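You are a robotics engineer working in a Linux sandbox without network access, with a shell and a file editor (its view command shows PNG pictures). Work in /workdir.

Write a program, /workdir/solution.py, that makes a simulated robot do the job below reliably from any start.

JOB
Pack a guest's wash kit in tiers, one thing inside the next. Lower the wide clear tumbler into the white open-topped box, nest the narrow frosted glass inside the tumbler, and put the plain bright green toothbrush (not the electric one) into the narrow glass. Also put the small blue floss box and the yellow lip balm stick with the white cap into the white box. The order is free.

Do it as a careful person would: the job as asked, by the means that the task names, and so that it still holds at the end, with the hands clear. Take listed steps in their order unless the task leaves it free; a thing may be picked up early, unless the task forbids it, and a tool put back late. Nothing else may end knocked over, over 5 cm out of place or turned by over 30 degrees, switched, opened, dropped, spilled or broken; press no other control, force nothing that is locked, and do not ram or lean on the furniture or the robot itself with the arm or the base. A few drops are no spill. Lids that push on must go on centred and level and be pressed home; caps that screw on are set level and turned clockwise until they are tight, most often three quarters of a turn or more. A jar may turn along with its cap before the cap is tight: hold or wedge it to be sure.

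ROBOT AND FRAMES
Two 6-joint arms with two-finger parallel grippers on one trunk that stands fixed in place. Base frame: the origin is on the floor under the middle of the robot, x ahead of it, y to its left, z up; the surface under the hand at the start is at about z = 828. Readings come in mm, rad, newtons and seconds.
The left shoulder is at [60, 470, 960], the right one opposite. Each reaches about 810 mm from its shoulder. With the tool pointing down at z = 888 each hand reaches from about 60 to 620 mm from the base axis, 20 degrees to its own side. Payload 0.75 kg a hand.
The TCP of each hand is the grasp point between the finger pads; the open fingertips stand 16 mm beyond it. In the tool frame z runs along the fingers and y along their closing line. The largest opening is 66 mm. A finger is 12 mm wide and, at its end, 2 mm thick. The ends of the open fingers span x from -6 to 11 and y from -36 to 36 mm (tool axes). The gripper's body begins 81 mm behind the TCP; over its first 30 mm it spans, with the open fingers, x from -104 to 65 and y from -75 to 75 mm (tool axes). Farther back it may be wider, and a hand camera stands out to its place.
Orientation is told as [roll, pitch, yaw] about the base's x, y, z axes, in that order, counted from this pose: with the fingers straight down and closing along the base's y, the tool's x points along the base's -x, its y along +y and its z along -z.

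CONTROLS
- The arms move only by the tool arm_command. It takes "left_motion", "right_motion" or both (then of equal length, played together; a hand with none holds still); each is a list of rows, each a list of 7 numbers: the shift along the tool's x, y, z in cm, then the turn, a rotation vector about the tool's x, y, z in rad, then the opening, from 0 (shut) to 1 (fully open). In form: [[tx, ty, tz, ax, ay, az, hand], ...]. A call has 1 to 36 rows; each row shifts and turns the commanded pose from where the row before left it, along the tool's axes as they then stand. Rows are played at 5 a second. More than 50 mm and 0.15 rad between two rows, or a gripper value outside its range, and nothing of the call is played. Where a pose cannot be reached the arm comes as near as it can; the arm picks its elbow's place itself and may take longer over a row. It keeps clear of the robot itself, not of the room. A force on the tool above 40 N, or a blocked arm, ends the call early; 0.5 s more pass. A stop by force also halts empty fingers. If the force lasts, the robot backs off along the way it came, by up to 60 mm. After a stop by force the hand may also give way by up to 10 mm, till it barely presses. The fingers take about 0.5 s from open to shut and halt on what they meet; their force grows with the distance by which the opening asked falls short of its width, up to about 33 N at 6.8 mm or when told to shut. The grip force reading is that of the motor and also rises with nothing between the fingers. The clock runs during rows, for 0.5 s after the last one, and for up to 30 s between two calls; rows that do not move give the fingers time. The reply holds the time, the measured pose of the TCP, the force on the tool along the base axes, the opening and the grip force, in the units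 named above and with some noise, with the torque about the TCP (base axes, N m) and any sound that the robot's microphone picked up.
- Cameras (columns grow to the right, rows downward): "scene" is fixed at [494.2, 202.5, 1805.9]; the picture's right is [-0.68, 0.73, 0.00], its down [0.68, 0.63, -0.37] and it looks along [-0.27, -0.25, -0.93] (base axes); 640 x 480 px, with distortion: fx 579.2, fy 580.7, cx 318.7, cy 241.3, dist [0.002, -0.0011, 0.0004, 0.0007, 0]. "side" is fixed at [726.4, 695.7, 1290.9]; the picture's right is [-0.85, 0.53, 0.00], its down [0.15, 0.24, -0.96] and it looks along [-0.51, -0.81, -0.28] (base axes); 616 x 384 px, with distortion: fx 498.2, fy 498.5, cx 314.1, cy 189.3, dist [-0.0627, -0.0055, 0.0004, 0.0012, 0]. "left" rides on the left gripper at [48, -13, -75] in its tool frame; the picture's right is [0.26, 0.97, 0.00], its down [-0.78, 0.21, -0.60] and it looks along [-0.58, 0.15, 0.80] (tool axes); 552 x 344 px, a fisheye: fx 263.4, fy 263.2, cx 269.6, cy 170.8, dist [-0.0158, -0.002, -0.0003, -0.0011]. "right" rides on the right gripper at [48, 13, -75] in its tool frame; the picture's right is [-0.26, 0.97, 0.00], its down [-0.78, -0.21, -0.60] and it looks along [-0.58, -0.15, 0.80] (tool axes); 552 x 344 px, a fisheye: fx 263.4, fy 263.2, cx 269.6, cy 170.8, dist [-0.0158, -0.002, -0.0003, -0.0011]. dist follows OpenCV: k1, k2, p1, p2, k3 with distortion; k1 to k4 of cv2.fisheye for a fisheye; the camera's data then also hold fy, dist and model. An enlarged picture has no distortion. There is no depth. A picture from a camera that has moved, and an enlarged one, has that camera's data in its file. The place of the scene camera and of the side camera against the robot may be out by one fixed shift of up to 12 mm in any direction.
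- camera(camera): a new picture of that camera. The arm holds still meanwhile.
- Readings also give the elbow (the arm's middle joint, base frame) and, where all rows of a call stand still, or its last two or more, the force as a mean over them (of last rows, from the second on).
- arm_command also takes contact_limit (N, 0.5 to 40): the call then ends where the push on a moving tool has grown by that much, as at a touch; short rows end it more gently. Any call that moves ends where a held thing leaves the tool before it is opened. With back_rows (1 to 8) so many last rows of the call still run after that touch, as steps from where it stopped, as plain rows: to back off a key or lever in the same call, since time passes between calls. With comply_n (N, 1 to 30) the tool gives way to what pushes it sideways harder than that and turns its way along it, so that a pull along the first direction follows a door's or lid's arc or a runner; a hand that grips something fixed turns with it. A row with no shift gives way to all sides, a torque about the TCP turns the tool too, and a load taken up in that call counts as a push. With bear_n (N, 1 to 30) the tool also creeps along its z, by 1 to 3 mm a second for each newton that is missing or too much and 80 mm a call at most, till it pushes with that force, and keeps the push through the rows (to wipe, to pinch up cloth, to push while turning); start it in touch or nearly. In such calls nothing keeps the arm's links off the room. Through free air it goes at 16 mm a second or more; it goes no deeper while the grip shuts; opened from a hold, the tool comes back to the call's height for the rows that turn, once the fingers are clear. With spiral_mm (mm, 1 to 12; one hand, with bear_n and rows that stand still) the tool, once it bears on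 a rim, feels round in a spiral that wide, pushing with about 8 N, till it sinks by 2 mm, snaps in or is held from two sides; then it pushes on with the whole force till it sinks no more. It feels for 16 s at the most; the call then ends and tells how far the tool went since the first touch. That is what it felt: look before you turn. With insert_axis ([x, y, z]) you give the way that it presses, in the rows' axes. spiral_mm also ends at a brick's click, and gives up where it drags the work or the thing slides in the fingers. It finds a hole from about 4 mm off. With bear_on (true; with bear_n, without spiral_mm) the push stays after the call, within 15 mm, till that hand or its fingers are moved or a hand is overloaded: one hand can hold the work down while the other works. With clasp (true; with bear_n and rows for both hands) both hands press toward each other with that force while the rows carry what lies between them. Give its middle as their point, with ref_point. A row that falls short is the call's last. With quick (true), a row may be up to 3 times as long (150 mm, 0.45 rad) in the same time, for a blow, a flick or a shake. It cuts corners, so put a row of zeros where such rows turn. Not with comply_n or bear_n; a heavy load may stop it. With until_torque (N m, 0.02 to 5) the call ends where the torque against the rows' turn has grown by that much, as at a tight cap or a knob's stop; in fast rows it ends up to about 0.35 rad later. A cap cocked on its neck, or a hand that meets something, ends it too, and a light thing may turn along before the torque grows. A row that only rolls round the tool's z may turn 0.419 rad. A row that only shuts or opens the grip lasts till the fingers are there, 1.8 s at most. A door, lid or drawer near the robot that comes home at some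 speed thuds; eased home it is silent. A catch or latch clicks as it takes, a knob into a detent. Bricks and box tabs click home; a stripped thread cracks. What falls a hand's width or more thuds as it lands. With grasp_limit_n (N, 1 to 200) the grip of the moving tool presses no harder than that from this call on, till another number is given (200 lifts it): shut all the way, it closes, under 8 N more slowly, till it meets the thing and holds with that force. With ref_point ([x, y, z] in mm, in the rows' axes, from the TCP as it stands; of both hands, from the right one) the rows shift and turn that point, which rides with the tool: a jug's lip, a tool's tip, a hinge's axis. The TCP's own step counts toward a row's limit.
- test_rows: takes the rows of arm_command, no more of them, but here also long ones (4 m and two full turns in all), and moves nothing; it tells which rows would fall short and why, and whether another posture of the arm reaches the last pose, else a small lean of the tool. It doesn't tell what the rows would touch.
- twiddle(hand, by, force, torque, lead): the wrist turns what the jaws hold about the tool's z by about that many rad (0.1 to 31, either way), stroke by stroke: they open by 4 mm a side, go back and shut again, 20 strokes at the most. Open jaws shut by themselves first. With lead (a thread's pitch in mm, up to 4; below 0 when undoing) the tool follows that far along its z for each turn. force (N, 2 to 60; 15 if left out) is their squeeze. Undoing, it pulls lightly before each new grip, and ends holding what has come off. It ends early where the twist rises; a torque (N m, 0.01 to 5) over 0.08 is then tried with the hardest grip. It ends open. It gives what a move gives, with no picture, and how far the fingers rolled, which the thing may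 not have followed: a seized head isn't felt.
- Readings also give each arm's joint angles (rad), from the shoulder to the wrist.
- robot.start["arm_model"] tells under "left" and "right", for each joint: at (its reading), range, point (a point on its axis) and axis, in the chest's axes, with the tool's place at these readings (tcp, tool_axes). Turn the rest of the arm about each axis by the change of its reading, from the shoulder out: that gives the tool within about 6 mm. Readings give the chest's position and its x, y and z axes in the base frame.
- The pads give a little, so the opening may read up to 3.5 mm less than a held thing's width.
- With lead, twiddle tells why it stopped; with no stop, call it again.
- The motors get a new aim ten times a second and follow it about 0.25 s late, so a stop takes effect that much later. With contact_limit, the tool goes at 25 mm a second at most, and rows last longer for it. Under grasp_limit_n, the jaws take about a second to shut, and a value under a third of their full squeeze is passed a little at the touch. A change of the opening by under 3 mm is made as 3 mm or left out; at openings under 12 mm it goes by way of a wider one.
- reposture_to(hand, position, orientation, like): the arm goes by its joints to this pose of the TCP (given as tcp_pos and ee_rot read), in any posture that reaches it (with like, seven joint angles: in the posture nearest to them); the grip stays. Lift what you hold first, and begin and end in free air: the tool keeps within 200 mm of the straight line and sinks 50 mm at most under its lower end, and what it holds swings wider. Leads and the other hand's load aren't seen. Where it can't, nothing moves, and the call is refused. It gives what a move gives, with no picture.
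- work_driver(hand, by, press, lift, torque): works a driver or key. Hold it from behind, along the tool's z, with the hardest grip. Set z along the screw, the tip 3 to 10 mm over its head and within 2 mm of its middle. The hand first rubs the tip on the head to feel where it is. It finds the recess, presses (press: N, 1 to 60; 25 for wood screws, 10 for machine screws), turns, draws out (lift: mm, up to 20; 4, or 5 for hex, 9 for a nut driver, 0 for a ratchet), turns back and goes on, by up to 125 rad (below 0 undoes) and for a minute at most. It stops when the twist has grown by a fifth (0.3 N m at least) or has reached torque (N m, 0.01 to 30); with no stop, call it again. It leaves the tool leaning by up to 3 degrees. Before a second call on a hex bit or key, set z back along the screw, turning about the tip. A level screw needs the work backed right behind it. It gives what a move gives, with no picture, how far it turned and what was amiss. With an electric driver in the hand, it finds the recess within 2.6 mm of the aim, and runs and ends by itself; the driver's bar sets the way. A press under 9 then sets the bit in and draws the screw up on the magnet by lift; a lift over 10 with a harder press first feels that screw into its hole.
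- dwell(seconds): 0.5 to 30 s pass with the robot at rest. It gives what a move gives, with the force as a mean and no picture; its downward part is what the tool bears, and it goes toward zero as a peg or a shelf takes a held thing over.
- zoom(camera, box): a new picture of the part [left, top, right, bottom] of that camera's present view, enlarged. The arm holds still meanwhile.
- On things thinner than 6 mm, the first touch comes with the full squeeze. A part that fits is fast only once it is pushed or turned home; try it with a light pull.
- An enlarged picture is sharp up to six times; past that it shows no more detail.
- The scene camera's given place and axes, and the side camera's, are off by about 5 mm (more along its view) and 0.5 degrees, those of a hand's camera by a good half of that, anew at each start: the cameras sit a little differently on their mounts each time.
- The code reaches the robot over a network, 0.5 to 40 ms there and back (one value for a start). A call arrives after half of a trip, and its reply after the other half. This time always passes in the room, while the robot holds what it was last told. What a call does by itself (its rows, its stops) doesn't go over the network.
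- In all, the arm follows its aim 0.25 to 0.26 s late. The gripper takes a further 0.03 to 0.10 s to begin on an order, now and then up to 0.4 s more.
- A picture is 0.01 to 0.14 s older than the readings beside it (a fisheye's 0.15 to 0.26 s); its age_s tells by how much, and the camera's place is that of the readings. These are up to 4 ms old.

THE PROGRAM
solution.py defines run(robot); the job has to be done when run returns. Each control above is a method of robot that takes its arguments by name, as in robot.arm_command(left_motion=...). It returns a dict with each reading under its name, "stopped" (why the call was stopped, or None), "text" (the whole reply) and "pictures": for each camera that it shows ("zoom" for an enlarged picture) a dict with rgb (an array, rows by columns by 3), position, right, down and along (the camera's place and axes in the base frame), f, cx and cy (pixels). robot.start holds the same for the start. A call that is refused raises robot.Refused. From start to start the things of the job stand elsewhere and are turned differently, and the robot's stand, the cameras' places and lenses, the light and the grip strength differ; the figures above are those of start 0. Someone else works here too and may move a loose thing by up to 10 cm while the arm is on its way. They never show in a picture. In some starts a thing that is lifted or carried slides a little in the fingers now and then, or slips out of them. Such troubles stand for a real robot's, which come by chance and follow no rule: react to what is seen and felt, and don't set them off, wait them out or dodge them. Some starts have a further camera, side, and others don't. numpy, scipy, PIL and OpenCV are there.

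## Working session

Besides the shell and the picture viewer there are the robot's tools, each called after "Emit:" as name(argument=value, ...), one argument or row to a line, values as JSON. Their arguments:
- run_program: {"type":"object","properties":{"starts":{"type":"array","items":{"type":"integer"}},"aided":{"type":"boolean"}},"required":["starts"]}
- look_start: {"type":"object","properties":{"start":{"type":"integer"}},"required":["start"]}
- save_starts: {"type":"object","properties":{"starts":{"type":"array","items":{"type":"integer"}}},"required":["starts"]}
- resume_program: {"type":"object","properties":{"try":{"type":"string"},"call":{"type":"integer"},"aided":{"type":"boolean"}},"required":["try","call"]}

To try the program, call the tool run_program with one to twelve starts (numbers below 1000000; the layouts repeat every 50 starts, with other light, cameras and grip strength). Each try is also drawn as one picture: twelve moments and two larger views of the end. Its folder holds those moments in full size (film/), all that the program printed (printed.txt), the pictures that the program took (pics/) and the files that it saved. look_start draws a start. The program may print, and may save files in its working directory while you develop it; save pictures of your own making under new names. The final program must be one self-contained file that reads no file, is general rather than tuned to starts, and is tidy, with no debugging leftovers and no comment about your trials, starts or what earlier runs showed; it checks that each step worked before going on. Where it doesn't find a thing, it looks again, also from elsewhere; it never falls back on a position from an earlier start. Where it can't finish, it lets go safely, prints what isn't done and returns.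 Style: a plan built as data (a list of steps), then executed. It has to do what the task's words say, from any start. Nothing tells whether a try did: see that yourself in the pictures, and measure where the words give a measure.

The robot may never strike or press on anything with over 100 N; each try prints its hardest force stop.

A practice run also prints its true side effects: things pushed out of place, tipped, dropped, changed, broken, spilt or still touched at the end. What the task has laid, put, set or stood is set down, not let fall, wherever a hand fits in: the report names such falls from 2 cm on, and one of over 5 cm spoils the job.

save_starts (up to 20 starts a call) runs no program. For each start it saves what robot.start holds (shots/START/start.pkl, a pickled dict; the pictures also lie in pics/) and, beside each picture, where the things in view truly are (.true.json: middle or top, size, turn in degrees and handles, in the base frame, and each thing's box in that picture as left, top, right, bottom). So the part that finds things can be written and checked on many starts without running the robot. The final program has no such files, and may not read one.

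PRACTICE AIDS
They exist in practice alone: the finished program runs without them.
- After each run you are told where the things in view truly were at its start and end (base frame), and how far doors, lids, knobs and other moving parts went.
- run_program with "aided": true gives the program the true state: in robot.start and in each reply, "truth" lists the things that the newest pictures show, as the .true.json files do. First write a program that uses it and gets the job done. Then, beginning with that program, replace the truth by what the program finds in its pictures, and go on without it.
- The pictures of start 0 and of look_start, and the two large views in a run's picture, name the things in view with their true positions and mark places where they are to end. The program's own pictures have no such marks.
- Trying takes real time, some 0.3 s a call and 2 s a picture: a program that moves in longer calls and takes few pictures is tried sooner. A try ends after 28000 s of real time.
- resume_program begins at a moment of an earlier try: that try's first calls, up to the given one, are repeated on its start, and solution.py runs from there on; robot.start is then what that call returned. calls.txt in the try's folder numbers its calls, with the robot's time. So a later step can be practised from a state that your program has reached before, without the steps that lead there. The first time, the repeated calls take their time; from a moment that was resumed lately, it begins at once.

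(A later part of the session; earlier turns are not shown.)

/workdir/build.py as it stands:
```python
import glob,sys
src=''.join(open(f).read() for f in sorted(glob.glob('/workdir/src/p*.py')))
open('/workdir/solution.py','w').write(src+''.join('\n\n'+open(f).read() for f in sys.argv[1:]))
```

Emit:
run_program(
  starts=[1,2,4,5,6,7],
  aided=true,
)

```text
start 1: the program ran to its end; ended at 602 s after 378 calls; force stops 0; side effects: none; picture: runs/048_start1/film.png
truly, at the start (base frame, mm): rinsing cup middle [491.0, 191.0, 874.0], turned -144.0 degrees; brush box middle [444.0, 19.0, 890.0], turned -171.0 degrees; toothbrush glass middle [541.0, -140.0, 881.0], turned 34.0 degrees; toothbrush middle [334.0, -70.0, 833.0], turned -90.0 degrees; floss box middle [324.0, 104.0, 853.0], turned 10.0 degrees; lip balm middle [380.0, -160.0, 856.0], turned -90.0 degrees; lip balm cap middle [380.0, -160.0, 881.0], turned -90.0 degrees
truly, at the end (base frame, mm): rinsing cup middle [437.0, 207.0, 866.0], turned -71.0 degrees; brush box middle [442.0, 22.0, 890.0], turned -170.0 degrees; toothbrush glass middle [578.0, -154.0, 881.0], turned 4.0 degrees; toothbrush middle [334.0, -70.0, 833.0], turned -90.0 degrees; floss box middle [404.0, -5.0, 857.0], turned 10.0 degrees; lip balm middle [470.0, 26.0, 860.0], turned -124.0 degrees; ultraviolet box lid middle [634.0, 420.0, 885.0], turned to -0.0 degrees (shut 0.0, open 100.0); ultraviolet box middle [616.0, 420.0, 853.0], turned -90.0 degrees
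truly, parts that move: ultraviolet box lid turns from 0 (shut) to 100 (open) degrees: -0 at the start, -0 to -0 on the way, -0 at the end; soap dispenser pump slides from 0 (shut) to 14 (open) mm: -0 at the start, -0 to -0 on the way, -0 at the end; ultraviolet box start button slides from 0 (shut) to 3 (open) mm: -0 at the start, -0 to -0 on the way, -0 at the end; battery tester test button slides from 0 (shut) to 3 (open) mm: -0 at the start, -0 to -0 on the way, -0 at the end; top vanity drawer slides from 0 (shut) to 350 (open) mm: 0 at the start, 0 to 0 on the way, 0 at the end; top right bench drawer slides from 0 (shut) to 380 (open) mm: 0 at the start, 0 to 0 on the way, 0 at the end; basin tap lever turns from 0 (shut) to 26 (open) degrees: -0 at the start, -0 to -0 on the way, -0 at the end; middle vanity drawer slides from 0 (shut) to 350 (open) mm: 0 at the start, 0 to 0 on the way, 0 at the end
[66] Trouble: laid
[272] Trouble: the lip balm is not where it was
[378] Not done: put the tumbler into the white box; put the narrow glass into the tumbler; put the toothbrush into the narrow glass

start 2: the program ran to its end; ended at 302 s after 187 calls; force stops 0; side effects: brush box was pushed out of place; picture: runs/048_start2/film.png
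truly, at the start (base frame, mm): rinsing cup middle [484.0, 103.0, 874.0], turned -48.0 degrees; brush box middle [472.0, -55.0, 890.0], turned 49.0 degrees; toothbrush glass middle [547.0, -195.0, 881.0], turned 126.0 degrees; toothbrush middle [334.0, -170.0, 833.0], turned -90.0 degrees; floss box middle [294.0, 94.0, 853.0], turned 154.0 degrees; lip balm middle [380.0, -260.0, 856.0], turned -90.0 degrees; lip balm cap middle [380.0, -260.0, 881.0], turned -90.0 degrees; ultraviolet box start button middle [563.0, 240.0, 861.0], slid to -0.0 (shut 0.0, open 3.0); cleaning sponge middle [600.0, 90.0, 843.0]; soap dispenser pump middle [688.0, 120.0, 988.0], slid to -0.0 (shut 0.0, open 14.0)
truly, at the end (base frame, mm): rinsing cup middle [433.0, -17.0, 874.0], turned -107.0 degrees; brush box middle [482.0, -314.0, 890.0], turned -25.0 degrees; toothbrush glass middle [618.0, -234.0, 881.0], turned 82.0 degrees; toothbrush middle [334.0, -170.0, 833.0], turned -90.0 degrees; floss box middle [291.0, 94.0, 853.0], turned 152.0 degrees; lip balm middle [380.0, -260.0, 856.0], turned -90.0 degrees; lip balm cap middle [380.0, -260.0, 881.0], turned -90.0 degrees; cleaning sponge middle [600.0, 90.0, 843.0]; ultraviolet box start button middle [563.0, 240.0, 861.0], slid to -0.0 (shut 0.0, open 3.0); soap dispenser pump middle [688.0, 120.0, 988.0], slid to -0.0 (shut 0.0, open 14.0); basin plug middle [700.0, 20.0, 841.0], turned -90.0 degrees; soap dispenser middle [700.0, 120.0, 895.0], turned -90.0 degrees; soap bar middle [720.0, -100.0, 841.0], turned -70.0 degrees; ultraviolet box middle [616.0, 320.0, 853.0], turned -90.0 degrees; ultraviolet box lid middle [634.0, 320.0, 885.0], turned to -0.0 degrees (shut 0.0, open 100.0)
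truly, parts that move: ultraviolet box start button slides from 0 (shut) to 3 (open) mm: -0 at the start, -0 to -0 on the way, -0 at the end; soap dispenser pump slides from 0 (shut) to 14 (open) mm: -0 at the start, -0 to -0 on the way, -0 at the end; battery tester test button slides from 0 (shut) to 3 (open) mm: -0 at the start, -0 to -0 on the way, -0 at the end; ultraviolet box lid turns from 0 (shut) to 100 (open) degrees: -0 at the start, -0 to -0 on the way, -0 at the end
[70] Trouble: laid

start 4: the program ran to its end; ended at 267 s after 178 calls; force stops 0; side effects: brush box was pushed out of place; picture: runs/048_start4/film.png
truly, at the start (base frame, mm): rinsing cup middle [330.0, 58.0, 874.0], turned 25.0 degrees; brush box middle [517.0, -13.0, 890.0], turned -130.0 degrees; toothbrush glass middle [417.0, -289.0, 881.0], turned 118.0 degrees; toothbrush middle [284.0, -120.0, 833.0], turned -90.0 degrees; floss box middle [286.0, -27.0, 853.0], turned 142.0 degrees; lip balm middle [330.0, -210.0, 856.0], turned -90.0 degrees; lip balm cap middle [330.0, -210.0, 881.0], turned -90.0 degrees; ultraviolet box lid middle [584.0, 370.0, 885.0], turned to -0.0 degrees (shut 0.0, open 100.0); battery tester test button middle [546.0, 566.0, 851.0], slid to -0.0 (shut 0.0, open 3.0); ultraviolet box middle [566.0, 370.0, 853.0], turned -90.0 degrees; ultraviolet box start button middle [513.0, 290.0, 861.0], slid to -0.0 (shut 0.0, open 3.0); rechargeable battery middle [530.0, 650.0, 853.0], turned -80.0 degrees; battery tester middle [580.0, 570.0, 848.0], turned -84.0 degrees; rechargeable battery middle [550.0, 685.0, 853.0], turned -80.0 degrees; soap dispenser pump middle [638.0, 170.0, 988.0], slid to -0.0 (shut 0.0, open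 14.0)
truly, at the end (base frame, mm): rinsing cup middle [448.0, -130.0, 878.0], turned 98.0 degrees; brush box middle [442.0, -161.0, 890.0], turned -99.0 degrees; toothbrush glass middle [417.0, -289.0, 881.0], turned 118.0 degrees; toothbrush middle [284.0, -120.0, 833.0], turned -90.0 degrees; floss box middle [286.0, -27.0, 853.0], turned 142.0 degrees; lip balm middle [330.0, -210.0, 856.0], turned -90.0 degrees; lip balm cap middle [330.0, -210.0, 881.0], turned -90.0 degrees; soap bar middle [670.0, -50.0, 841.0], turned -70.0 degrees; basin plug middle [650.0, 70.0, 841.0], turned -90.0 degrees; cleaning sponge middle [550.0, 140.0, 843.0]; soap dispenser pump middle [638.0, 170.0, 988.0], slid to -0.0 (shut 0.0, open 14.0); battery tester test button middle [546.0, 566.0, 851.0], slid to -0.0 (shut 0.0, open 3.0); soap dispenser middle [650.0, 170.0, 895.0], turned -90.0 degrees; ultraviolet box start button middle [513.0, 290.0, 861.0], slid to -0.0 (shut 0.0, open 3.0); ultraviolet box lid middle [584.0, 370.0, 885.0], turned to -0.0 degrees (shut 0.0, open 100.0); rechargeable battery middle [530.0, 650.0, 853.0], turned -80.0 degrees
truly, parts that move: ultraviolet box lid turns from 0 (shut) to 100 (open) degrees: -0 at the start, -0 to -0 on the way, -0 at the end; battery tester test button slides from 0 (shut) to 3 (open) mm: -0 at the start, -0 to -0 on the way, -0 at the end; ultraviolet box start button slides from 0 (shut) to 3 (open) mm: -0 at the start, -0 to -0 on the way, -0 at the end; soap dispenser pump slides from 0 (shut) to 14 (open) mm: -0 at the start, -0 to -0 on the way, -0 at the end; basin tap lever turns from 0 (shut) to 26 (open) degrees: -0 at the start, -0 to -0 on the way, -0 at the end
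[71] Trouble: laid

start 5: the program ran to its end; ended at 319 s after 202 calls; force stops 0; side effects: brush box was pushed out of place; picture: runs/048_start5/film.png
truly, at the start (base frame, mm): rinsing cup middle [336.0, -18.0, 874.0], turned 70.0 degrees; brush box middle [553.0, 3.0, 890.0], turned -166.0 degrees; toothbrush glass middle [573.0, -166.0, 881.0], turned 110.0 degrees; toothbrush middle [334.0, -120.0, 833.0], turned -90.0 degrees; floss box middle [380.0, 163.0, 853.0], turned -132.0 degrees; lip balm middle [380.0, -210.0, 856.0], turned -90.0 degrees; lip balm cap middle [380.0, -210.0, 881.0], turned -90.0 degrees; cleaning sponge middle [600.0, 140.0, 843.0]; soap dispenser pump middle [688.0, 170.0, 988.0], slid to -0.0 (shut 0.0, open 14.0)
truly, at the end (base frame, mm): rinsing cup middle [404.0, -5.0, 874.0], turned 0.0 degrees; brush box middle [481.0, -282.0, 890.0], turned 149.0 degrees; toothbrush glass middle [640.0, -203.0, 881.0], turned 80.0 degrees; toothbrush middle [334.0, -120.0, 833.0], turned -90.0 degrees; floss box middle [380.0, 163.0, 853.0], turned -132.0 degrees; lip balm middle [380.0, -210.0, 856.0], turned -90.0 degrees; lip balm cap middle [380.0, -210.0, 881.0], turned -90.0 degrees; cleaning sponge middle [600.0, 140.0, 843.0]; ultraviolet box start button middle [563.0, 290.0, 861.0], slid to -0.0 (shut 0.0, open 3.0); soap dispenser pump middle [688.0, 170.0, 988.0], slid to -0.0 (shut 0.0, open 14.0); basin plug middle [700.0, 70.0, 841.0], turned -90.0 degrees; soap dispenser middle [700.0, 170.0, 895.0], turned -90.0 degrees; soap bar middle [720.0, -50.0, 841.0], turned -70.0 degrees; ultraviolet box middle [616.0, 370.0, 853.0], turned -90.0 degrees
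truly, parts that move: soap dispenser pump slides from 0 (shut) to 14 (open) mm: -0 at the start, -0 to -0 on the way, -0 at the end; ultraviolet box start button slides from 0 (shut) to 3 (open) mm: -0 at the start, -0 to -0 on the way, -0 at the end; ultraviolet box lid turns from 0 (shut) to 100 (open) degrees: -0 at the start, -0 to -0 on the way, -0 at the end; battery tester test button slides from 0 (shut) to 3 (open) mm: -0 at the start, -0 to -0 on the way, -0 at the end; battery charger power switch turns from 0 (shut) to 12 (open) degrees: -0 at the start, -0 to -0 on the way, -0 at the end
[69] Trouble: laid

start 6: the program ran to its end; ended at 709 s after 486 calls; force stops 0; side effects: brush box was pushed out of place; picture: runs/048_start6/film.png
truly, at the start (base frame, mm): rinsing cup middle [445.0, 155.0, 874.0], turned 76.0 degrees; brush box middle [613.0, -21.0, 890.0], turned 78.0 degrees; toothbrush glass middle [500.0, -253.0, 881.0], turned 10.0 degrees; toothbrush middle [384.0, -120.0, 833.0], turned -90.0 degrees; floss box middle [367.0, 129.0, 853.0], turned -78.0 degrees; lip balm middle [430.0, -210.0, 856.0], turned -90.0 degrees; lip balm cap middle [430.0, -210.0, 881.0], turned -90.0 degrees
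truly, at the end (base frame, mm): rinsing cup middle [461.0, -29.0, 874.0], turned 103.0 degrees; brush box middle [398.0, -243.0, 890.0], turned 99.0 degrees; toothbrush glass middle [500.0, -253.0, 881.0], turned 10.0 degrees; toothbrush middle [384.0, -120.0, 833.0], turned -90.0 degrees; floss box middle [427.0, -282.0, 857.0], turned 98.0 degrees; lip balm middle [407.0, -293.0, 860.0], turned -80.0 degrees; lip balm cap middle [407.0, -293.0, 885.0], turned -80.0 degrees; cleaning sponge middle [650.0, 140.0, 843.0]; basin plug middle [750.0, 70.0, 841.0], turned -90.0 degrees; soap bar middle [770.0, -50.0, 841.0], turned -70.0 degrees; soap dispenser pump middle [738.0, 170.0, 988.0], slid to -0.0 (shut 0.0, open 14.0); ultraviolet box start button middle [613.0, 290.0, 861.0], slid to -0.0 (shut 0.0, open 3.0); soap dispenser middle [750.0, 170.0, 895.0], turned -90.0 degrees
truly, parts that move: ultraviolet box start button slides from 0 (shut) to 3 (open) mm: -0 at the start, -0 to -0 on the way, -0 at the end; soap dispenser pump slides from 0 (shut) to 14 (open) mm: -0 at the start, -0 to -0 on the way, -0 at the end; ultraviolet box lid turns from 0 (shut) to 100 (open) degrees: -0 at the start, -0 to -0 on the way, -0 at the end; battery tester test button slides from 0 (shut) to 3 (open) mm: -0 at the start, -0 to -0 on the way, -0 at the end
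[69] Trouble: laid
[432] Trouble: the left hand does not get to its aim

start 7: the program ran to its end; ended at 200 s after 111 calls; force stops 0; side effects: none; picture: runs/048_start7/film.png
truly, at the start (base frame, mm): rinsing cup middle [511.0, 195.0, 874.0], turned -46.0 degrees; brush box middle [621.0, 44.0, 890.0], turned -168.0 degrees; toothbrush glass middle [660.0, -146.0, 881.0], turned -141.0 degrees; toothbrush middle [384.0, -20.0, 833.0], turned -90.0 degrees; floss box middle [399.0, 42.0, 853.0], turned -21.0 degrees; lip balm middle [430.0, -110.0, 856.0], turned -90.0 degrees; lip balm cap middle [430.0, -110.0, 881.0], turned -90.0 degrees
truly, at the end (base frame, mm): rinsing cup middle [466.0, 484.0, 874.0], turned -49.0 degrees; brush box middle [621.0, 44.0, 890.0], turned -168.0 degrees; toothbrush glass middle [660.0, -146.0, 881.0], turned -141.0 degrees; toothbrush middle [384.0, -20.0, 833.0], turned -90.0 degrees; floss box middle [399.0, 42.0, 853.0], turned -21.0 degrees; lip balm middle [430.0, -110.0, 856.0], turned -90.0 degrees; ultraviolet box start button middle [613.0, 390.0, 861.0], slid to -0.0 (shut 0.0, open 3.0); ultraviolet box middle [666.0, 470.0, 853.0], turned -90.0 degrees; ultraviolet box lid middle [684.0, 470.0, 885.0], turned to -0.0 degrees (shut 0.0, open 100.0); rechargeable battery middle [630.0, 750.0, 853.0], turned -80.0 degrees; cleaning sponge middle [650.0, 240.0, 843.0]; soap dispenser pump middle [738.0, 270.0, 988.0], slid to -0.0 (shut 0.0, open 14.0); rechargeable battery middle [650.0, 785.0, 853.0], turned -80.0 degrees; soap dispenser middle [750.0, 270.0, 895.0], turned -90.0 degrees; basin plug middle [750.0, 170.0, 841.0], turned -90.0 degrees; electric toothbrush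 middle [890.0, 680.0, 960.0], turned -90.0 degrees
truly, parts that move: ultraviolet box start button slides from 0 (shut) to 3 (open) mm: -0 at the start, -0 to -0 on the way, -0 at the end; soap dispenser pump slides from 0 (shut) to 14 (open) mm: -0 at the start, -0 to -0 on the way, -0 at the end; ultraviolet box lid turns from 0 (shut) to 100 (open) degrees: -0 at the start, -0 to -0 on the way, -0 at the end; battery charger power switch turns from 0 (shut) to 12 (open) degrees: -0 at the start, -0 to -0 on the way, -0 at the end; battery tester test button slides from 0 (shut) to 3 (open) mm: -0 at the start, -0 to -0 on the way, -0 at the end
[63] Trouble: laid
```

```bash
cd /workdir && for s in 1 2 4 5 6 7; do echo == $s; grep -E ">>|PICK|STOP|TEXT" runs/048_start$s/log.txt | cut -c1-260; done
```

```text
== 1
[29 56s] >> LAY [416.7 184.5 863.5] axis [94.  33.6  4.9] 10.386512587454323
[29 56s] PICK tumbler left lean 50 cost 10.4 from [494.5 191.  828. ] to [416.7 184.5 863.5]
[66 104s] >> LAID [397.9 188.4 864.9] {'name': 'rinsing cup', 'centre': [437.0, 207.0, 866.0], 'size': [80.0, 78.0, 92.0], 'yaw': -71.0, 'tilt': 87, 'foot_top_z': [810.0, 921.0]}
[66 104s] >> Trouble: laid
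[70 111s] >> Plan: set the narrow glass aside; set the lip balm aside; bring the white box within reach; move the floss box to where it is easier to take; put the floss box into the white box; put the lip balm into the white box; put the white box back
[70 111s] PICK glass right lean 30 cost 2.5 from [ 544.7 -144.3  828. ] to [ 580. -160.  828.]
[102 181s] PICK balm right lean 0 cost 3.4 from [ 383.3 -163.9  828. ] to [ 520. -280.  828.]
[140 246s] PICK box right lean 30 cost 3.4 from [447.8  15.3 828. ] to [ 440. -240.  828.]
[174 284s] PICK floss left lean 50 cost 3.6 from [327.6 100.9 828. ] to [ 380. -120.  828.]
[212 332s] PICK floss right lean 0 cost 7.0 from [ 379.4 -122.1  828. ] to [ 448.6 -286.5  841. ]
[263 403s] PICK balm right lean 0 cost 5.7 from [ 523.3 -278.   828. ] to [ 432.  -271.2  832. ]
[272 412s] >> Trouble: the lip balm is not where it was
[284 439s] >> Plan: put the lip balm into the white box; put the white box back
[284 439s] PICK balm right lean 10 cost 5.8 from [ 523.5 -277.7  828. ] to [ 454.7 -212.5  832. ]
[332 532s] PICK box right lean 30 cost 3.7 from [ 444.7 -238.7  828. ] to [445.   15.4 828. ]
[371 571s] >> Plan: 
[378 571s] >> Not done: put the tumbler into the white box; put the narrow glass into the tumbler; put the toothbrush into the narrow glass
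== 2
[29 55s] >> LAY [525.8 143.8 863.5] axis [-99.5  -8.2   4.9] 4.118276897167696
[29 55s] PICK tumbler left lean 30 cost 4.1 from [488.5  98.9 828. ] to [525.8 143.8 863.5]
[70 111s] >> LAID [527.1 138.4 865. ] {'name': 'rinsing cup', 'centre': [478.0, 140.0, 866.0], 'size': [80.0, 78.0, 92.0], 'yaw': 98.0, 'tilt': 87, 'foot_top_z': [809.0, 922.0]}
[70 111s] >> Trouble: laid
[75 126s] >> Plan: set the narrow glass aside; bring the white box within reach; move the tumbler to where it is easier to take; put the tumbler into the white box; move the floss box to where it is easier to take; put the floss box into the white box; put the
[75 126s] PICK glass right lean 30 cost 2.9 from [ 551.  -198.7  828. ] to [ 620. -240.  828.]
[107 197s] PICK box right lean 30 cost 2.8 from [476.6 -58.4 828. ] to [ 480. -320.  828.]
[143 236s] >> BELIEF [483.2 140.2 865.7] [-99.7  -6.    4.9] {'name': 'rinsing cup', 'centre': [478.0, 140.0, 866.0], 'size': [80.0, 78.0, 92.0], 'yaw': 98.0, 'tilt': 87, 'foot_top_z': [809.0, 922.0]}
[143 236s] PICK tumbler left lean 40 cost 3.3 from [529.  142.9 863.5] to [440. -20. 828.]
[187 302s] >> STOOD [437.8 -19.2 828. ] {'name': 'rinsing cup', 'centre': [433.0, -17.0, 874.0], 'size': [80.0, 78.0, 92.0], 'yaw': -107.0, 'tilt': 0, 'foot_top_z': [828.0, 920.0]}
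== 4
[32 53s] >> LAY [405.9 101.6 863.5] axis [-99.8  -3.6   4.9] 3.4275904626725566
[32 53s] PICK tumbler left lean 30 cost 3.4 from [333.   59.3 828. ] to [405.9 101.6 863.5]
[71 112s] >> LAID [407.3 101.  864.8] {'name': 'rinsing cup', 'centre': [359.0, 96.0, 866.0], 'size': [80.0, 78.0, 92.0], 'yaw': -93.0, 'tilt': 87, 'foot_top_z': [809.0, 922.0]}
[71 112s] >> Trouble: laid
[76 123s] >> Plan: bring the white box within reach; put the tumbler into the white box; put the floss box into the white box; put the lip balm into the white box; put the narrow glass into the tumbler; put the white box back; put the toothbrush into the narro
[76 123s] PICK box right lean 40 cost 2.8 from [520.1 -11.4 828. ] to [ 440. -160.  828.]
[111 174s] >> BELIEF [361.   98.6 865.7] [-99.8  -3.1   4.9] {'name': 'rinsing cup', 'centre': [359.0, 96.0, 866.0], 'size': [80.0, 78.0, 92.0], 'yaw': -93.0, 'tilt': 87, 'foot_top_z': [809.0, 922.0]}
[111 174s] PICK tumbler right lean 30 cost 7.0 from [406.9 100.  863.5] to [ 447.3 -129.5  832. ]
[178 267s] >> STOOD [ 449.8 -126.5  832. ] {'name': 'rinsing cup', 'centre': [448.0, -130.0, 878.0], 'size': [80.0, 78.0, 92.0], 'yaw': 98.0, 'tilt': 0, 'foot_top_z': [832.0, 924.0]}
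== 5
[29 55s] >> LAY [382.3  53.7 863.5] axis [81.9 57.2  4.9] 6.9923751087568515
[29 55s] PICK tumbler left lean 40 cost 7.0 from [336.7 -17.5 828. ] to [382.3  53.7 863.5]
[69 111s] >> LAID [386.1  49.7 864.9] {'name': 'rinsing cup', 'centre': [424.0, 73.0, 866.0], 'size': [80.0, 78.0, 92.0], 'yaw': 123.0, 'tilt': 87, 'foot_top_z': [811.0, 921.0]}
[69 111s] >> Trouble: laid
[85 159s] >> Plan: set the narrow glass aside; bring the white box within reach; move the tumbler to where it is easier to take; put the tumbler into the white box; move the floss box to where it is easier to take; put the floss box into the white box; put the
[85 159s] PICK glass right lean 40 cost 3.3 from [ 573.2 -163.8  828. ] to [ 640. -200.  828.]
[119 229s] PICK box right lean 50 cost 2.8 from [552.1   6.9 828. ] to [ 480. -280.  828.]
[155 261s] >> BELIEF [423.1  77.3 865.7] [82.4 56.4  4.9] {'name': 'rinsing cup', 'centre': [424.0, 73.0, 866.0], 'size': [80.0, 78.0, 92.0], 'yaw': 123.0, 'tilt': 87, 'foot_top_z': [811.0, 921.0]}
[155 261s] PICK tumbler left lean 50 cost 6.2 from [385.1  51.4 863.5] to [400.   0. 828.]
[202 319s] >> STOOD [402.8  -1.3 828. ] {'name': 'rinsing cup', 'centre': [404.0, -5.0, 874.0], 'size': [80.0, 78.0, 92.0], 'yaw': 0.0, 'tilt': 0, 'foot_top_z': [828.0, 920.0]}
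== 6
[30 57s] >> LAY [439.  119.2 863.5] axis [89.  45.3  4.9] 9.537707186581914
[30 57s] PICK tumbler left lean 50 cost 9.5 from [445.9 155.9 828. ] to [439.  119.2 863.5]
[69 111s] >> LAID [439.8 115.4 864.9] {'name': 'rinsing cup', 'centre': [481.0, 129.0, 866.0], 'size': [80.0, 78.0, 92.0], 'yaw': 121.0, 'tilt': 87, 'foot_top_z': [811.0, 921.0]}
[69 111s] >> Trouble: laid
[73 119s] >> Plan: move the white box to where it is easier to take; bring the white box within reach; put the floss box into the white box; move the lip balm to where it is easier to take; put the lip balm into the white box; move the white box to where it is
[73 119s] PICK box right lean 50 cost 28.9 from [614.7 -15.4 828. ] to [420.   0. 828.]
[110 192s] PICK box left lean 30 cost 20.1 from [419.6   1.8 828. ] to [440. 280. 828.]
[149 243s] PICK floss left lean 0 cost 7.1 from [366.8 133.  828. ] to [442.  230.8 841. ]
[198 308s] PICK balm right lean 50 cost 3.4 from [ 432.3 -206.1  828. ] to [440.  40. 828.]
[240 365s] PICK balm left lean 20 cost 5.0 from [443.7  42.6 828. ] to [419.9 234.5 832. ]
[289 433s] PICK box left lean 30 cost 2.1 from [441.9 278.3 828. ] to [420.   0. 828.]
[322 465s] PICK box right lean 50 cost 4.6 from [421.7  -3.9 828. ] to [586.6 -28.5 828. ]
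[372 526s] >> Plan: bring the white box within reach; move the tumbler to where it is easier to take; put the tumbler into the white box; put the narrow glass into the tumbler; put the white box back; put the toothbrush into the narrow glass
[372 526s] PICK box right lean 50 cost 4.6 from [588.  -24.1 828. ] to [ 400. -240.  828.]
[405 573s] >> BELIEF [481.  134.  865.7] [90.4 42.4  4.9] {'name': 'rinsing cup', 'centre': [481.0, 129.0, 866.0], 'size': [80.0, 78.0, 92.0], 'yaw': 121.0, 'tilt': 87, 'foot_top_z': [811.0, 921.0]}
[405 573s] PICK tumbler left lean 50 cost 12.2 from [439.4 114.5 863.5] to [460. -20. 828.]
[432 610s] >> Trouble: the left hand does not get to its aim
[435 618s] >> Plan: move the tumbler to where it is easier to take; put the tumbler into the white box; put the narrow glass into the tumbler; put the white box back; put the toothbrush into the narrow glass
[435 618s] >> BELIEF [481.  134.1 865.7] [90.4 42.4  4.9] {'name': 'rinsing cup', 'centre': [481.0, 129.0, 866.0], 'size': [80.0, 78.0, 92.0], 'yaw': 121.0, 'tilt': 87, 'foot_top_z': [811.0, 921.0]}
[435 618s] PICK tumbler left lean 50 cost 14.1 from [439.4 114.6 863.5] to [460. -20. 828.]
[486 709s] >> STOOD [461.9 -23.8 828. ] {'name': 'rinsing cup', 'centre': [461.0, -29.0, 874.0], 'size': [80.0, 78.0, 92.0], 'yaw': 103.0, 'tilt': 0, 'foot_top_z': [828.0, 920.0]}
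== 7
[29 56s] >> LAY [474.6 174.4 863.5] axis [11.7 99.2  4.9] 2.894336388273515
[29 56s] PICK tumbler left lean 30 cost 2.9 from [509.7 192.4 828. ] to [474.6 174.4 863.5]
[63 110s] >> LAID [474.2 174.7 864.9] {'name': 'rinsing cup', 'centre': [483.0, 223.0, 866.0], 'size': [80.0, 78.0, 92.0], 'yaw': 165.0, 'tilt': 87, 'foot_top_z': [809.0, 922.0]}
[63 110s] >> Trouble: laid
[68 121s] >> Plan: set the tumbler aside; bring the white box within reach; put the tumbler into the white box; put the floss box into the white box; move the lip balm to where it is easier to take; put the lip balm into the white box; move the narrow glass to
[68 121s] >> BELIEF [482.  221.8 865.7] [17.1 98.4  4.9] {'name': 'rinsing cup', 'centre': [483.0, 223.0, 866.0], 'size': [80.0, 78.0, 92.0], 'yaw': 165.0, 'tilt': 87, 'foot_top_z': [809.0, 922.0]}
[68 121s] PICK tumbler left lean 30 cost 6.1 from [474.1 176.5 863.5] to [460. 480. 828.]
[111 200s] >> STOOD [463.8 481.7 828. ] {'name': 'rinsing cup', 'centre': [466.0, 484.0, 874.0], 'size': [80.0, 78.0, 92.0], 'yaw': -49.0, 'tilt': 0, 'foot_top_z': [828.0, 920.0]}
```

```bash
cd /workdir && cat inj.py; echo ------; cat inj2.py; echo -----; cat ex3.py; ls runs | sed 's/_start.*//' | uniq | tr '\n' ' '
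```

```text
# practice only: drop things on purpose to exercise the recovery
_J={}; _DROP={'balm':1}
_wrap(Job,'place',lambda s,st:_J.update(job=s,step=st))
_wrap(Eyes,'tinted',None,lambda s,r,n,c:_L('>> tinted',n,c,r))
_pass=Arm.pass_through
def _pass2(s,path,pace,touching):
    job=_J.get('job'); name=job and job.held and job.held.hand==s.hand and job.held.name
    if name in _DROP and touching and _J['step'].name==name and _J['step'].holder:
        _DROP.pop(name); _L('>> INJECT',name,s.belief.pose(name)[:3,3])
        s.set_fingers(min(WIDEST,s.width+9)); s.set_fingers(0); raise Trouble('dropped')
    return _pass(s,path,pace,touching)
Arm.pass_through=_pass2
------
_lg=Job.let_go
_N={'box':0,'other':0}
def _lg2(s,h,**k):
    name=s.held.name
    _lg(s,h,**k)
    if h is None and (name=='box' and _N['box']==0 ):
        _N['box' if name=='box' else 'other']+=1
        T=s.belief.pose(name); s.belief.put(name,shift(-8,75)@T@spin(Z,0.1),on_level(1,1)); _L('INJECT false place for',name)
Job.let_go=_lg2
-----
_init=Job.__init__
def _init2(s,r):
    _init(s,r); s.belief.last['tumbler']=shift(440,340,COUNTER+17); s.arms['left'].set_fingers(20)
Job.__init__=_init2
003 004 005 006 007 008 009 010 011 012 013 014 015 016 017 018 019 020 021 022 023 024 025 026 027 028 029 030 031 032 033 034 035 036 037 038 039 040 041 042 043 044 045 046 047 048 
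```

```bash
cd /workdir && sed -n 130,492p src/p6_plan.py
```

```text
    def name(self):
        return self.step.name


def inside(name, things, holder=None):
    """Whether a thing's middle is within its holder's walls and its foot is down between them."""
    holder = holder or HOLDERS.get(name)
    if holder not in things or name not in things:
        return False
    kind, pose = KINDS[holder], invert(things[holder]) @ things[name]
    middle = (pose @ KINDS[name].middle)[:2, 3]
    within = np.hypot(*middle) < kind.half[0] + 2 if kind.round else (np.abs(middle) < kind.half).all()
    return bool(within and -10 < pose[Z, 3] < kind.height / 2)


def holders_of(name):
    return [HOLDERS[name], *holders_of(HOLDERS[name])] if name in HOLDERS else []


def rise_of(name, pose, things):
    """How far a thing at this pose is lifted straight up before it is free."""
    tops = [things[holder][Z, 3] + KINDS[holder].height for holder in holders_of(name)
            if inside(name, {**things, name: pose}, holder)]
    return max([SKIM[name]] + [top + OVER - pose[Z, 3] for top in tops])


def way_out(name, pose):
    """The shift that draws a finger out of a tumbler that lies. From any other thing a hand goes straight up."""
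    return shift(*34 * pose[:3, Z]) if name == "tumbler" and not stands(pose) else UPRIGHT


def contents(name, things):
    held = [other for other, holder in HOLDERS.items() if holder == name and inside(other, things)]
    return held + [inner for other in held for inner in contents(other, things)]


def apart_from(things, *names):
    return [(name, pose) for name, pose in things.items() if name not in names]


def tightness(gap, least=2.0):
    return np.where(gap > least, 12 / np.maximum(gap, least), np.inf)


def resting(name, pose, holder, things):
    """How a thing comes to rest that is let go at this pose."""
    level = things[holder][Z, 3] + KINDS[holder].floor if holder else COUNTER
    if stands(pose):
        return shift(z=level) @ flat(place_of(pose))
    return shift(z=level - apply(pose, BODIES[name].points)[:, Z].min()) @ pose


def after(move, things):
    """Where the things are once a move is made."""
    change = resting(move.name, move.target, move.step.holder, things) @ invert(things[move.name])
    return {**things, **{name: change @ things[name] for name in [move.name] + contents(move.name, things)}}


@dataclass
class Load:
    """What a hand moves with: its opening and, if it holds a thing, that thing's name and pose in the hand."""
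    opening: float
    name: str = None
    pose: np.ndarray = None


class Planner:
    """Chooses grips, ways and places. With `caution` at 1 it leaves room for what later pictures will correct."""

    def __init__(self, belief, counter, caution, failures=()):
        self.belief, self.counter, self.caution = belief, counter, caution
        self.failures = failures    # (name, hand, its pose) of the grips that have led to trouble

    def strain(self, hand, poses, rise):
        """The cost of reaching these poses and the ones `rise` above them."""
        arm = self.belief.arms[hand]
        low, high = (self.belief.joints(hand, shift(z=z) @ poses) for z in (0, rise))
        slack = np.minimum(arm.slack(low), arm.slack(high))
        stretch = np.maximum(arm.EASY_BEND - high[..., 2], 0)
        cost = 0.12 / np.maximum(slack + 0.08, 0.01) + 26 * stretch ** 2 + 150 * np.maximum(stretch - 0.37, 0) ** 2
        return np.where(slack > 0.1 * self.caution - 0.07, cost, np.inf)

    def crowding(self, cost, poses, opening, others, on_counter=True):
        """The cost with that added of what the hand comes close to on its way straight down."""
        gap = np.full(cost.shape, 40.0)
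        for z in (0, 12, 30, 55):
            left = np.isfinite(cost) & (gap > 1.2)
            gap[left] = np.minimum(gap[left], clearance(hand_body(opening), shift(z=z) @ poses[left], others,
                                                        self.counter if on_counter else None))
        return cost + tightness(gap, 1.2 + 1.6 * self.caution)

    def taking(self, name, hand, grips, things):
        """The cost of taking a thing by each grip, and the turn for it."""
        poses = grips.at(things[name][None])[0]
        cost = self.strain(hand, poses, rise_of(name, things[name], things)) + grips.cost
        failed = [pose for *who, pose in self.failures if who == [name, hand]]
        cost = cost + sum(2.0 * (extent(step_of(invert(pose) @ poses)) < 130) for pose in failed)
        cost = self.crowding(cost, way_out(name, things[name]) @ poses, grips.ready, apart_from(things, name))
        return cost.min(0), cost.argmin(0)

    def leaving(self, step, hand, grips, things, cost=0.0):
        """The cost of setting a thing down, for each of the step's targets, each turn and each grip."""
        targets, others = step.poses(things), apart_from(things, step.name, *contents(step.name, things))
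        gap = clearance(BODIES[step.name], shift(z=9) @ targets, others)
        snug = tightness(np.maximum(gap, 0) + 4 if step.holder else gap, 3)
        poses = grips.at(targets)
        cost = cost + (step.costs + snug)[:, None, None] + self.strain(hand, poses, rise_of(step.name, targets[0], things))
        in_the_way = [(name, pose) for name, pose in others if not (name in SMALL and inside(name, things))]
        return self.crowding(cost, poses, grips.loose, in_the_way)

    def move(self, step, things):
        """The best way for one hand to do a step, or None."""
        found, name = [], step.name
        for hand, grips in holds_for(name, things):
            take, turn = self.taking(name, hand, grips, things)
            total = self.leaving(step, hand, grips, things, take)
            for n in np.flatnonzero(np.isfinite(total.min((0, 1)))):
                k, t = np.unravel_index(total[..., n].argmin(), total.shape[:2])
                first, target = grips.turns[turn[n]], step.poses(things)[k] @ grips.turns[t]
                found.append(Move(step, hand, grips, first @ grips.poses[n], target @ invert(first), total[k, t, n]))
        best = None
        for move in sorted(found, key=lambda move: move.cost)[:6]:
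            if best and best.cost <= move.cost:
                break
            start, end = (shift(z=rise_of(name, pose, things)) @ pose @ move.grip for pose in (things[name], move.target))
            toll, move.path = self.route(move.hand, start, end, things, Load(move.grips.width, name, invert(move.grip)))
            move.cost += toll
            best = move if move.cost < (best.cost if best else np.inf) else best
        return best

    def gaps(self, hand, path, things, load, ends):
        """The room around a hand and its load along a path. Less is asked of it near the lanes above the ends."""
        poses, name = self.belief.tool(hand, self.belief.arms[hand].forward(path)), load.name
        others = apart_from(things, name, *contents(name, things))
        gaps = clearance(hand_body(round(load.opening)), poses, others, self.counter)
        if name:
            carried = poses @ load.pose
            if name == "box":    # it hangs from one wall
                if carried[:, Z, Z].min() < np.cos(8 * DEG) or np.abs(np.diff(path, axis=0)).max() > 0.4:
                    return np.full(len(path), -np.inf)
                sag = (45 if abs(invert(load.pose)[Y, Y]) < 0.7 else 16) if contents(name, things) else 8
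                carried[:, Z, 3] = np.maximum(carried[:, Z, 3] - sag, COUNTER)
            gaps = np.minimum(gaps, clearance(BODIES[name], carried, others, self.counter))
        astray = np.min([extent(step_of(invert(shift(z=poses[:, Z, 3] - T[Z, 3]) @ T) @ poses)) for T in ends], 0)
        return np.where(astray > 8, gaps + np.clip(12 - 0.2 * astray, 0, 12), 40)

    def route(self, hand, start, end, things, load):
        """A clear way from one pose to the other, as (cost, joint readings or None). The box stays as low as it can."""
        is_box, best = load.name == "box", (-np.inf, np.inf, None)
        for extra in (0, 25, 55, 90, 140, 200):
            for swerve in (0, 45, 90, 135) if is_box else [None]:
                path = self.path(hand, start, end, extra, swerve)
                gap = self.gaps(hand, path, things, load, (start, end)).min()
                merit = min(gap, 24) - (0.07 if load.name else 0.03) * extra - 0.01 * (swerve or 0)
                if gap > 2.0 + 6 * self.caution and merit > best[0]:
                    best = merit, 0.025 * extra + is_box * (0.015 * extra + 16 * (extra > 25)), path
                if gap > 24:
                    return best[1:]
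            if is_box and best[2] is not None:
                break
        return best[1:]

    def low_way(self, hand, start, end, things, load):
        """Joint readings that take a load toward a higher pose, just above the counter, as far as there is ample room."""
        arm = self.belief.arms[hand]
        poses = self.belief.tool(hand, arm.forward(np.linspace(*self.belief.joints(hand, np.stack([start, end])), 40)))
        poses[:, Z, 3] = start[Z, 3]
        path = self.belief.joints(hand, poses)
        fine = (self.gaps(hand, path, things, load, [start]) > 28) & (arm.slack(path) > min(0, arm.slack(path[0])) - 0.02)
        return path[:np.append(fine, False).argmin()]

    def path(self, hand, start, end, extra, swerve):
        """Up, across and down. With a swerve, the hand goes level and straight by way of a point that far before the far end."""
        arm, height = self.belief.arms[hand], max(start[Z, 3], end[Z, 3]) + extra
        lanes = [shift(z=np.linspace(0, height - T[Z, 3], 9)) @ T for T in (start, end)]
        up, down = (self.belief.joints(hand, lane, self.least_bend(hand, lane)) for lane in lanes)
        across = np.linspace(up[-1], down[-1], 40)
        if swerve is not None:
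            order = 1 if start[X, 3] < end[X, 3] else -1
            near, far = [lane[-1] for lane in lanes][::order]
            corner = shift(x=-swerve) @ far
            poses = np.vstack([blend(near, corner, np.linspace(0, 1, 30)), blend(corner, far, np.linspace(0, 1, 10))])
            across = self.belief.joints(hand, poses[::order], min(up[-1, 2], down[-1, 2], arm.LEAST_BEND))
        return np.clip(np.vstack([up, across, down[::-1]]), arm.LOW - 0.1, arm.HIGH + 0.07)

    def least_bend(self, hand, lane):
        """On the way up a stretched arm draws in."""
        bend = self.belief.joints(hand, lane[0])[2] + self.belief.mean[self.belief.slot[hand, "joints"]][2]
        return np.minimum(bend + 0.005 * (lane[:, Z, 3] - lane[0, Z, 3]), Kinematics.LEAST_BEND)

    def vantages(self, places, things):
        """The easiest (hand, pose) for a hand's camera to look down from each of these places that one reaches."""
        yaw, lean = combos(np.arange(0, 360, 15) * DEG, [-20 * DEG, -12 * DEG])
        for place in places:
            poses = [shift(*place) @ pointing(yaw, lean) @ shift(*-self.belief.mount[hand][:3, 3]) for hand in HANDS]
            costs = np.array([self.crowding(self.strain(hand, T, 0), T, WIDEST, things.items()) for hand, T in zip(HANDS, poses)])
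            side, best = np.unravel_index(costs.argmin(), costs.shape)
            if np.isfinite(costs[side, best]):
                yield HANDS[side], poses[side][best]

    def spots(self, name, things, upright=True):
        """Free places on the counter for a thing to stand, or to rest as it does now, and the cost of each."""
        pose, kind = things[name], KINDS[name]
        stance = spin(Z, place_of(pose)[2]) if upright else shift(*-(pose @ kind.middle)[:2, 3], -COUNTER) @ pose
        yaws = [0] if kind.round and upright else np.arange(-90, 91, 15 if upright else 30) * DEG
        places = np.stack(combos(np.arange(240, 641, 20), np.arange(-380, 481, 20), yaws), 1)
        poses = shift(z=COUNTER) @ flat(places) @ stance
        foot = BODIES[name].points[apply(stance, BODIES[name].points)[:, Z] < 6]
        room = self.counter.at(self.counter.room, apply(poses, foot)).min(1)
        places, poses, room = places[room > 8], poses[room > 8], room[room > 8]
        apart = clearance(BODIES[name], poses, apart_from(things, name, *contents(name, things)))
        brink = np.clip(self.counter.front + 130 - places[:, X], 0, None) / (35 if kind.round else 100)
        return poses[apart > 16], (tightness(np.minimum(apart, room + 12)) + brink)[apart > 16]

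    def aside(self, name, things, lane=()):
        """The step that sets a thing on any free place that is also clear of the box at the poses of this lane."""
        poses, costs = self.spots(name, things, name != "brush")
        costs = costs + np.linalg.norm(poses[:, :2, 3] - things[name][:2, 3], axis=1) / 100
        free = np.flatnonzero(clearance(BODIES[name], poses, [("box", pose) for pose in lane]) > 28)
        best = free[np.argsort(costs[free])[:150]]
        return Step(name, None, poses[best], costs[best], f"set the {KINDS[name].title} aside")

    def clearing(self, step, things):
        """Moves that take aside what stands in the box's way and then move the box, or None."""
        load = {name: things[name] for name in ["box", *contents("box", things)]}
        alone, plan, onward = self.move(step, load), [], None
        if alone is None:
            return None
        lane = self.belief.tool(alone.hand, self.belief.arms[alone.hand].forward(alone.path[9:-8:3])) @ invert(alone.grip)
        lane[:, Z, 3] = COUNTER
        for name, pose in apart_from(things, *load):
            if clearance(BODIES["box"], lane[2:], [(name, pose)]).min() < 12 and not (onward and onward.cost < alone.cost + 6):
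                aside = self.aside(name, things, lane)
                move = len(aside.targets) and self.move(aside, things)
                if not move:
                    return None
                plan, things = plan + [move], after(move, things)
                onward = self.move(step, things)
        return onward and plan + [onward]

    def relay(self, step, things, upright=True):
        """Moves that do a step by way of a place on the counter, or None."""
        name = step.name
        spots, cost = self.spots(name, things, upright)
        way = sum(np.linalg.norm(spots[:, :2, 3] - T[:2, 3], axis=1) for T in (things[name], step.poses(things)[0]))
        cost = 2 * cost + way / 400
        if not upright:    # a thing that lies needs room around it for a leaning hand
            cost += 600 / np.min([BODIES[other].distance(apply(invert(T), (spots @ KINDS[name].middle)[:, :3, 3]))
                                  for other, T in apart_from(things, name)], 0).clip(20, 150)
        there, on = np.full((2, len(spots)), np.inf)
        for hand, grips in holds_for(name, things):
            ends = np.array([self.taking(name, hand, grips, things)[0],
                             self.leaving(step, hand, grips, things, grips.cost).min((0, 1))])
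            used = np.isfinite(ends).any(0)
            if used.any():
                turns = grips.turns[::max(1, len(grips.turns) // 12), None]
                strain = self.strain(hand, spots[:, None, None] @ turns @ grips.poses[used], LIFT).min(1)
                there, on = np.minimum([there, on], (strain + ends[:, None, used]).min(2))
        fallen = not upright and name != "brush"
        for spot in distinct(spots, cost + there + (0 if fallen else on), 5):
            move = self.move(setting(name, spot, f"move the {KINDS[name].title} to where it is easier to take"), things)
            onward = move and self.moves(step, after(move, things), 1 if fallen else 0)
            if onward:
                return [move] + onward
        return None

    def moves(self, step, things, relays=2):
        """One move that does a step, or more where that is easier; or None."""
        move = self.move(step, things)
        if move and move.cost < 13:
            return [move]
        options = [move and [move], step.name == "box" and self.clearing(step, things),
                   relays and self.relay(step, things, step.name != "brush")]
        best = min(filter(None, options), key=price, default=None)
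        if best is None and relays > 1 and not stands(things[step.name]) and step.name != "brush":
            return self.relay(step, things, False)
        return best

    def rehearse(self, steps, things, limit):
        """The moves for these steps, or None where there are none under this price."""
        plan = []
        for done, step in enumerate(steps, 1):
            moves = self.moves(step, things)
            if not moves or price(plan + moves) + 7 * (len(steps) - done) > limit:
                return None
            for move in moves:
                plan, things = plan + [move], after(move, things)
        return plan

    def filling(self, stations, name, end, things):
        """Roughly, the cost of packing a thing while the box stands at each of the stations."""
        step, best = packing(name, end), np.full(len(stations), np.inf)
        model = {"box": UPRIGHT, "tumbler": packing("tumbler", end).targets[0]}
        for grips in GRIPS[name]:
            poses = grips.at(step.poses(model))
            costs = np.zeros(poses.shape[:3]) + step.costs[:, None, None]
            fit = self.crowding(costs, poses, grips.loose, apart_from(model, name), False)
            k, t, n = np.nonzero(np.isfinite(fit) & (fit == fit.min(0)) & (fit < fit.min() + 3))
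            for hand in HANDS if len(n) else ():
                take = np.minimum(self.taking(name, hand, grips, things)[0], RELAY + grips.cost)
                strain = self.strain(hand, stations[:, None] @ poses[k, t, n], rise_of(name, step.poses(model)[0], model))
                best = np.minimum(best, (strain + fit[k, t, n] + take[n]).min(1))
        return best

    def stations(self, things, home, todo):
        """Places for the box to be filled at, the best first, as (pose or None for where it is, the tumbler's end)."""
        poses, base = self.spots("box", things)
        grips, carry = GRIPS["box"][0], np.full(len(poses), np.inf)
        for hand in HANDS:
            take = np.minimum(self.taking("box", hand, grips, things)[0], RELAY + grips.cost)
            carry = np.minimum(carry, (self.strain(hand, poses[:, None] @ grips.poses, SKIM["box"]) + take).min(1))
        base = np.append(0, base + 4 + 2 * carry + np.linalg.norm(poses[:, :2, 3] - home[:2, 3], axis=1) / 150)
        poses, options = np.concatenate([things["box"][None], poses]), []
        for end in [tumbler_end(things)] if inside("tumbler", things) else (1, -1):
            cost = base.copy()
            for name, count in (("floss", 4000), ("balm", 800), ("tumbler", 500), ("glass", 300)):
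                if name in todo:
                    cost[1 + np.argsort(cost[1:])[count:]] = np.inf
                    left = np.isfinite(cost)
                    extra = self.filling(poses[left], name, end, things)
                    if name == "glass":
                        extra = np.minimum(extra, self.filling(home[None], name, end, things) + 1)
                    cost[left] += extra
            options += [(cost[i], i, end) for i in distinct(poses, cost, 8, True)]
        return [(poses[i] if i else None, end) for _, i, end in sorted(options)]

    def plan(self, things, home, todo):
        """The list of steps that pack these things, or None. The box is filled where the hands reach down into it."""
        best, stations = None, self.stations(things, home, todo) if set(todo) - {"brush"} else [(None, 1)]
        for tried, (station, end) in enumerate(stations, 1):
            fetch = [] if station is None else [setting("box", station, "bring the white box within reach")]
            back = [] if station is None and at_home(things["box"], home) else [homing(home)]
            for late in [("brush",), ("glass", "brush")][:1 + bool(back and "glass" in todo)]:
                steps = (fetch + [packing(name, end) for name in todo if name not in late] + back
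                         + [packing(name, end) for name in todo if name in late])
                moves = self.rehearse(steps, things, np.inf if best is None else price(best))
                best = best if moves is None else moves
            if best is not None and tried >= (3 if all(move.cost < 14 for move in best) else 10):
                break
        return best and [move.step for move in best]


def price(moves):
    return sum(move.cost + 4 for move in moves)


def distinct(poses, cost, count, indices=False):
    """The cheapest few poses that differ clearly from each other."""
    cost, picked = cost.copy(), []
    while len(picked) < count and np.isfinite(cost).any():
        picked.append(cost.argmin())
        change = step_of(invert(poses[picked[-1]]) @ poses) * [1, 1, 1, 100, 100, 100]
        cost[np.linalg.norm(change, axis=1) < 45 + 6 * len(picked)] = np.inf
    return picked if indices else poses[picked]


def tumbler_end(things):
    return 1 if (invert(things["box"]) @ things["tumbler"])[X, 3] > 0 else -1


def at_home(box, home):
    x, y, yaw = place_of(invert(home) @ box)
    return np.hypot(x, y) < 41 and abs(yaw) < 24 * DEG
```

```bash
cd /workdir && sed -e "s/tumbler/glass/g" -e "s/rinsing cup/toothbrush glass/g" inj3.py | grep -v "_pk.dump" > inj4.py && python3 build.py dbg.py inj4.py && python3 -c "import solution"
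```

```text
(no output)
```

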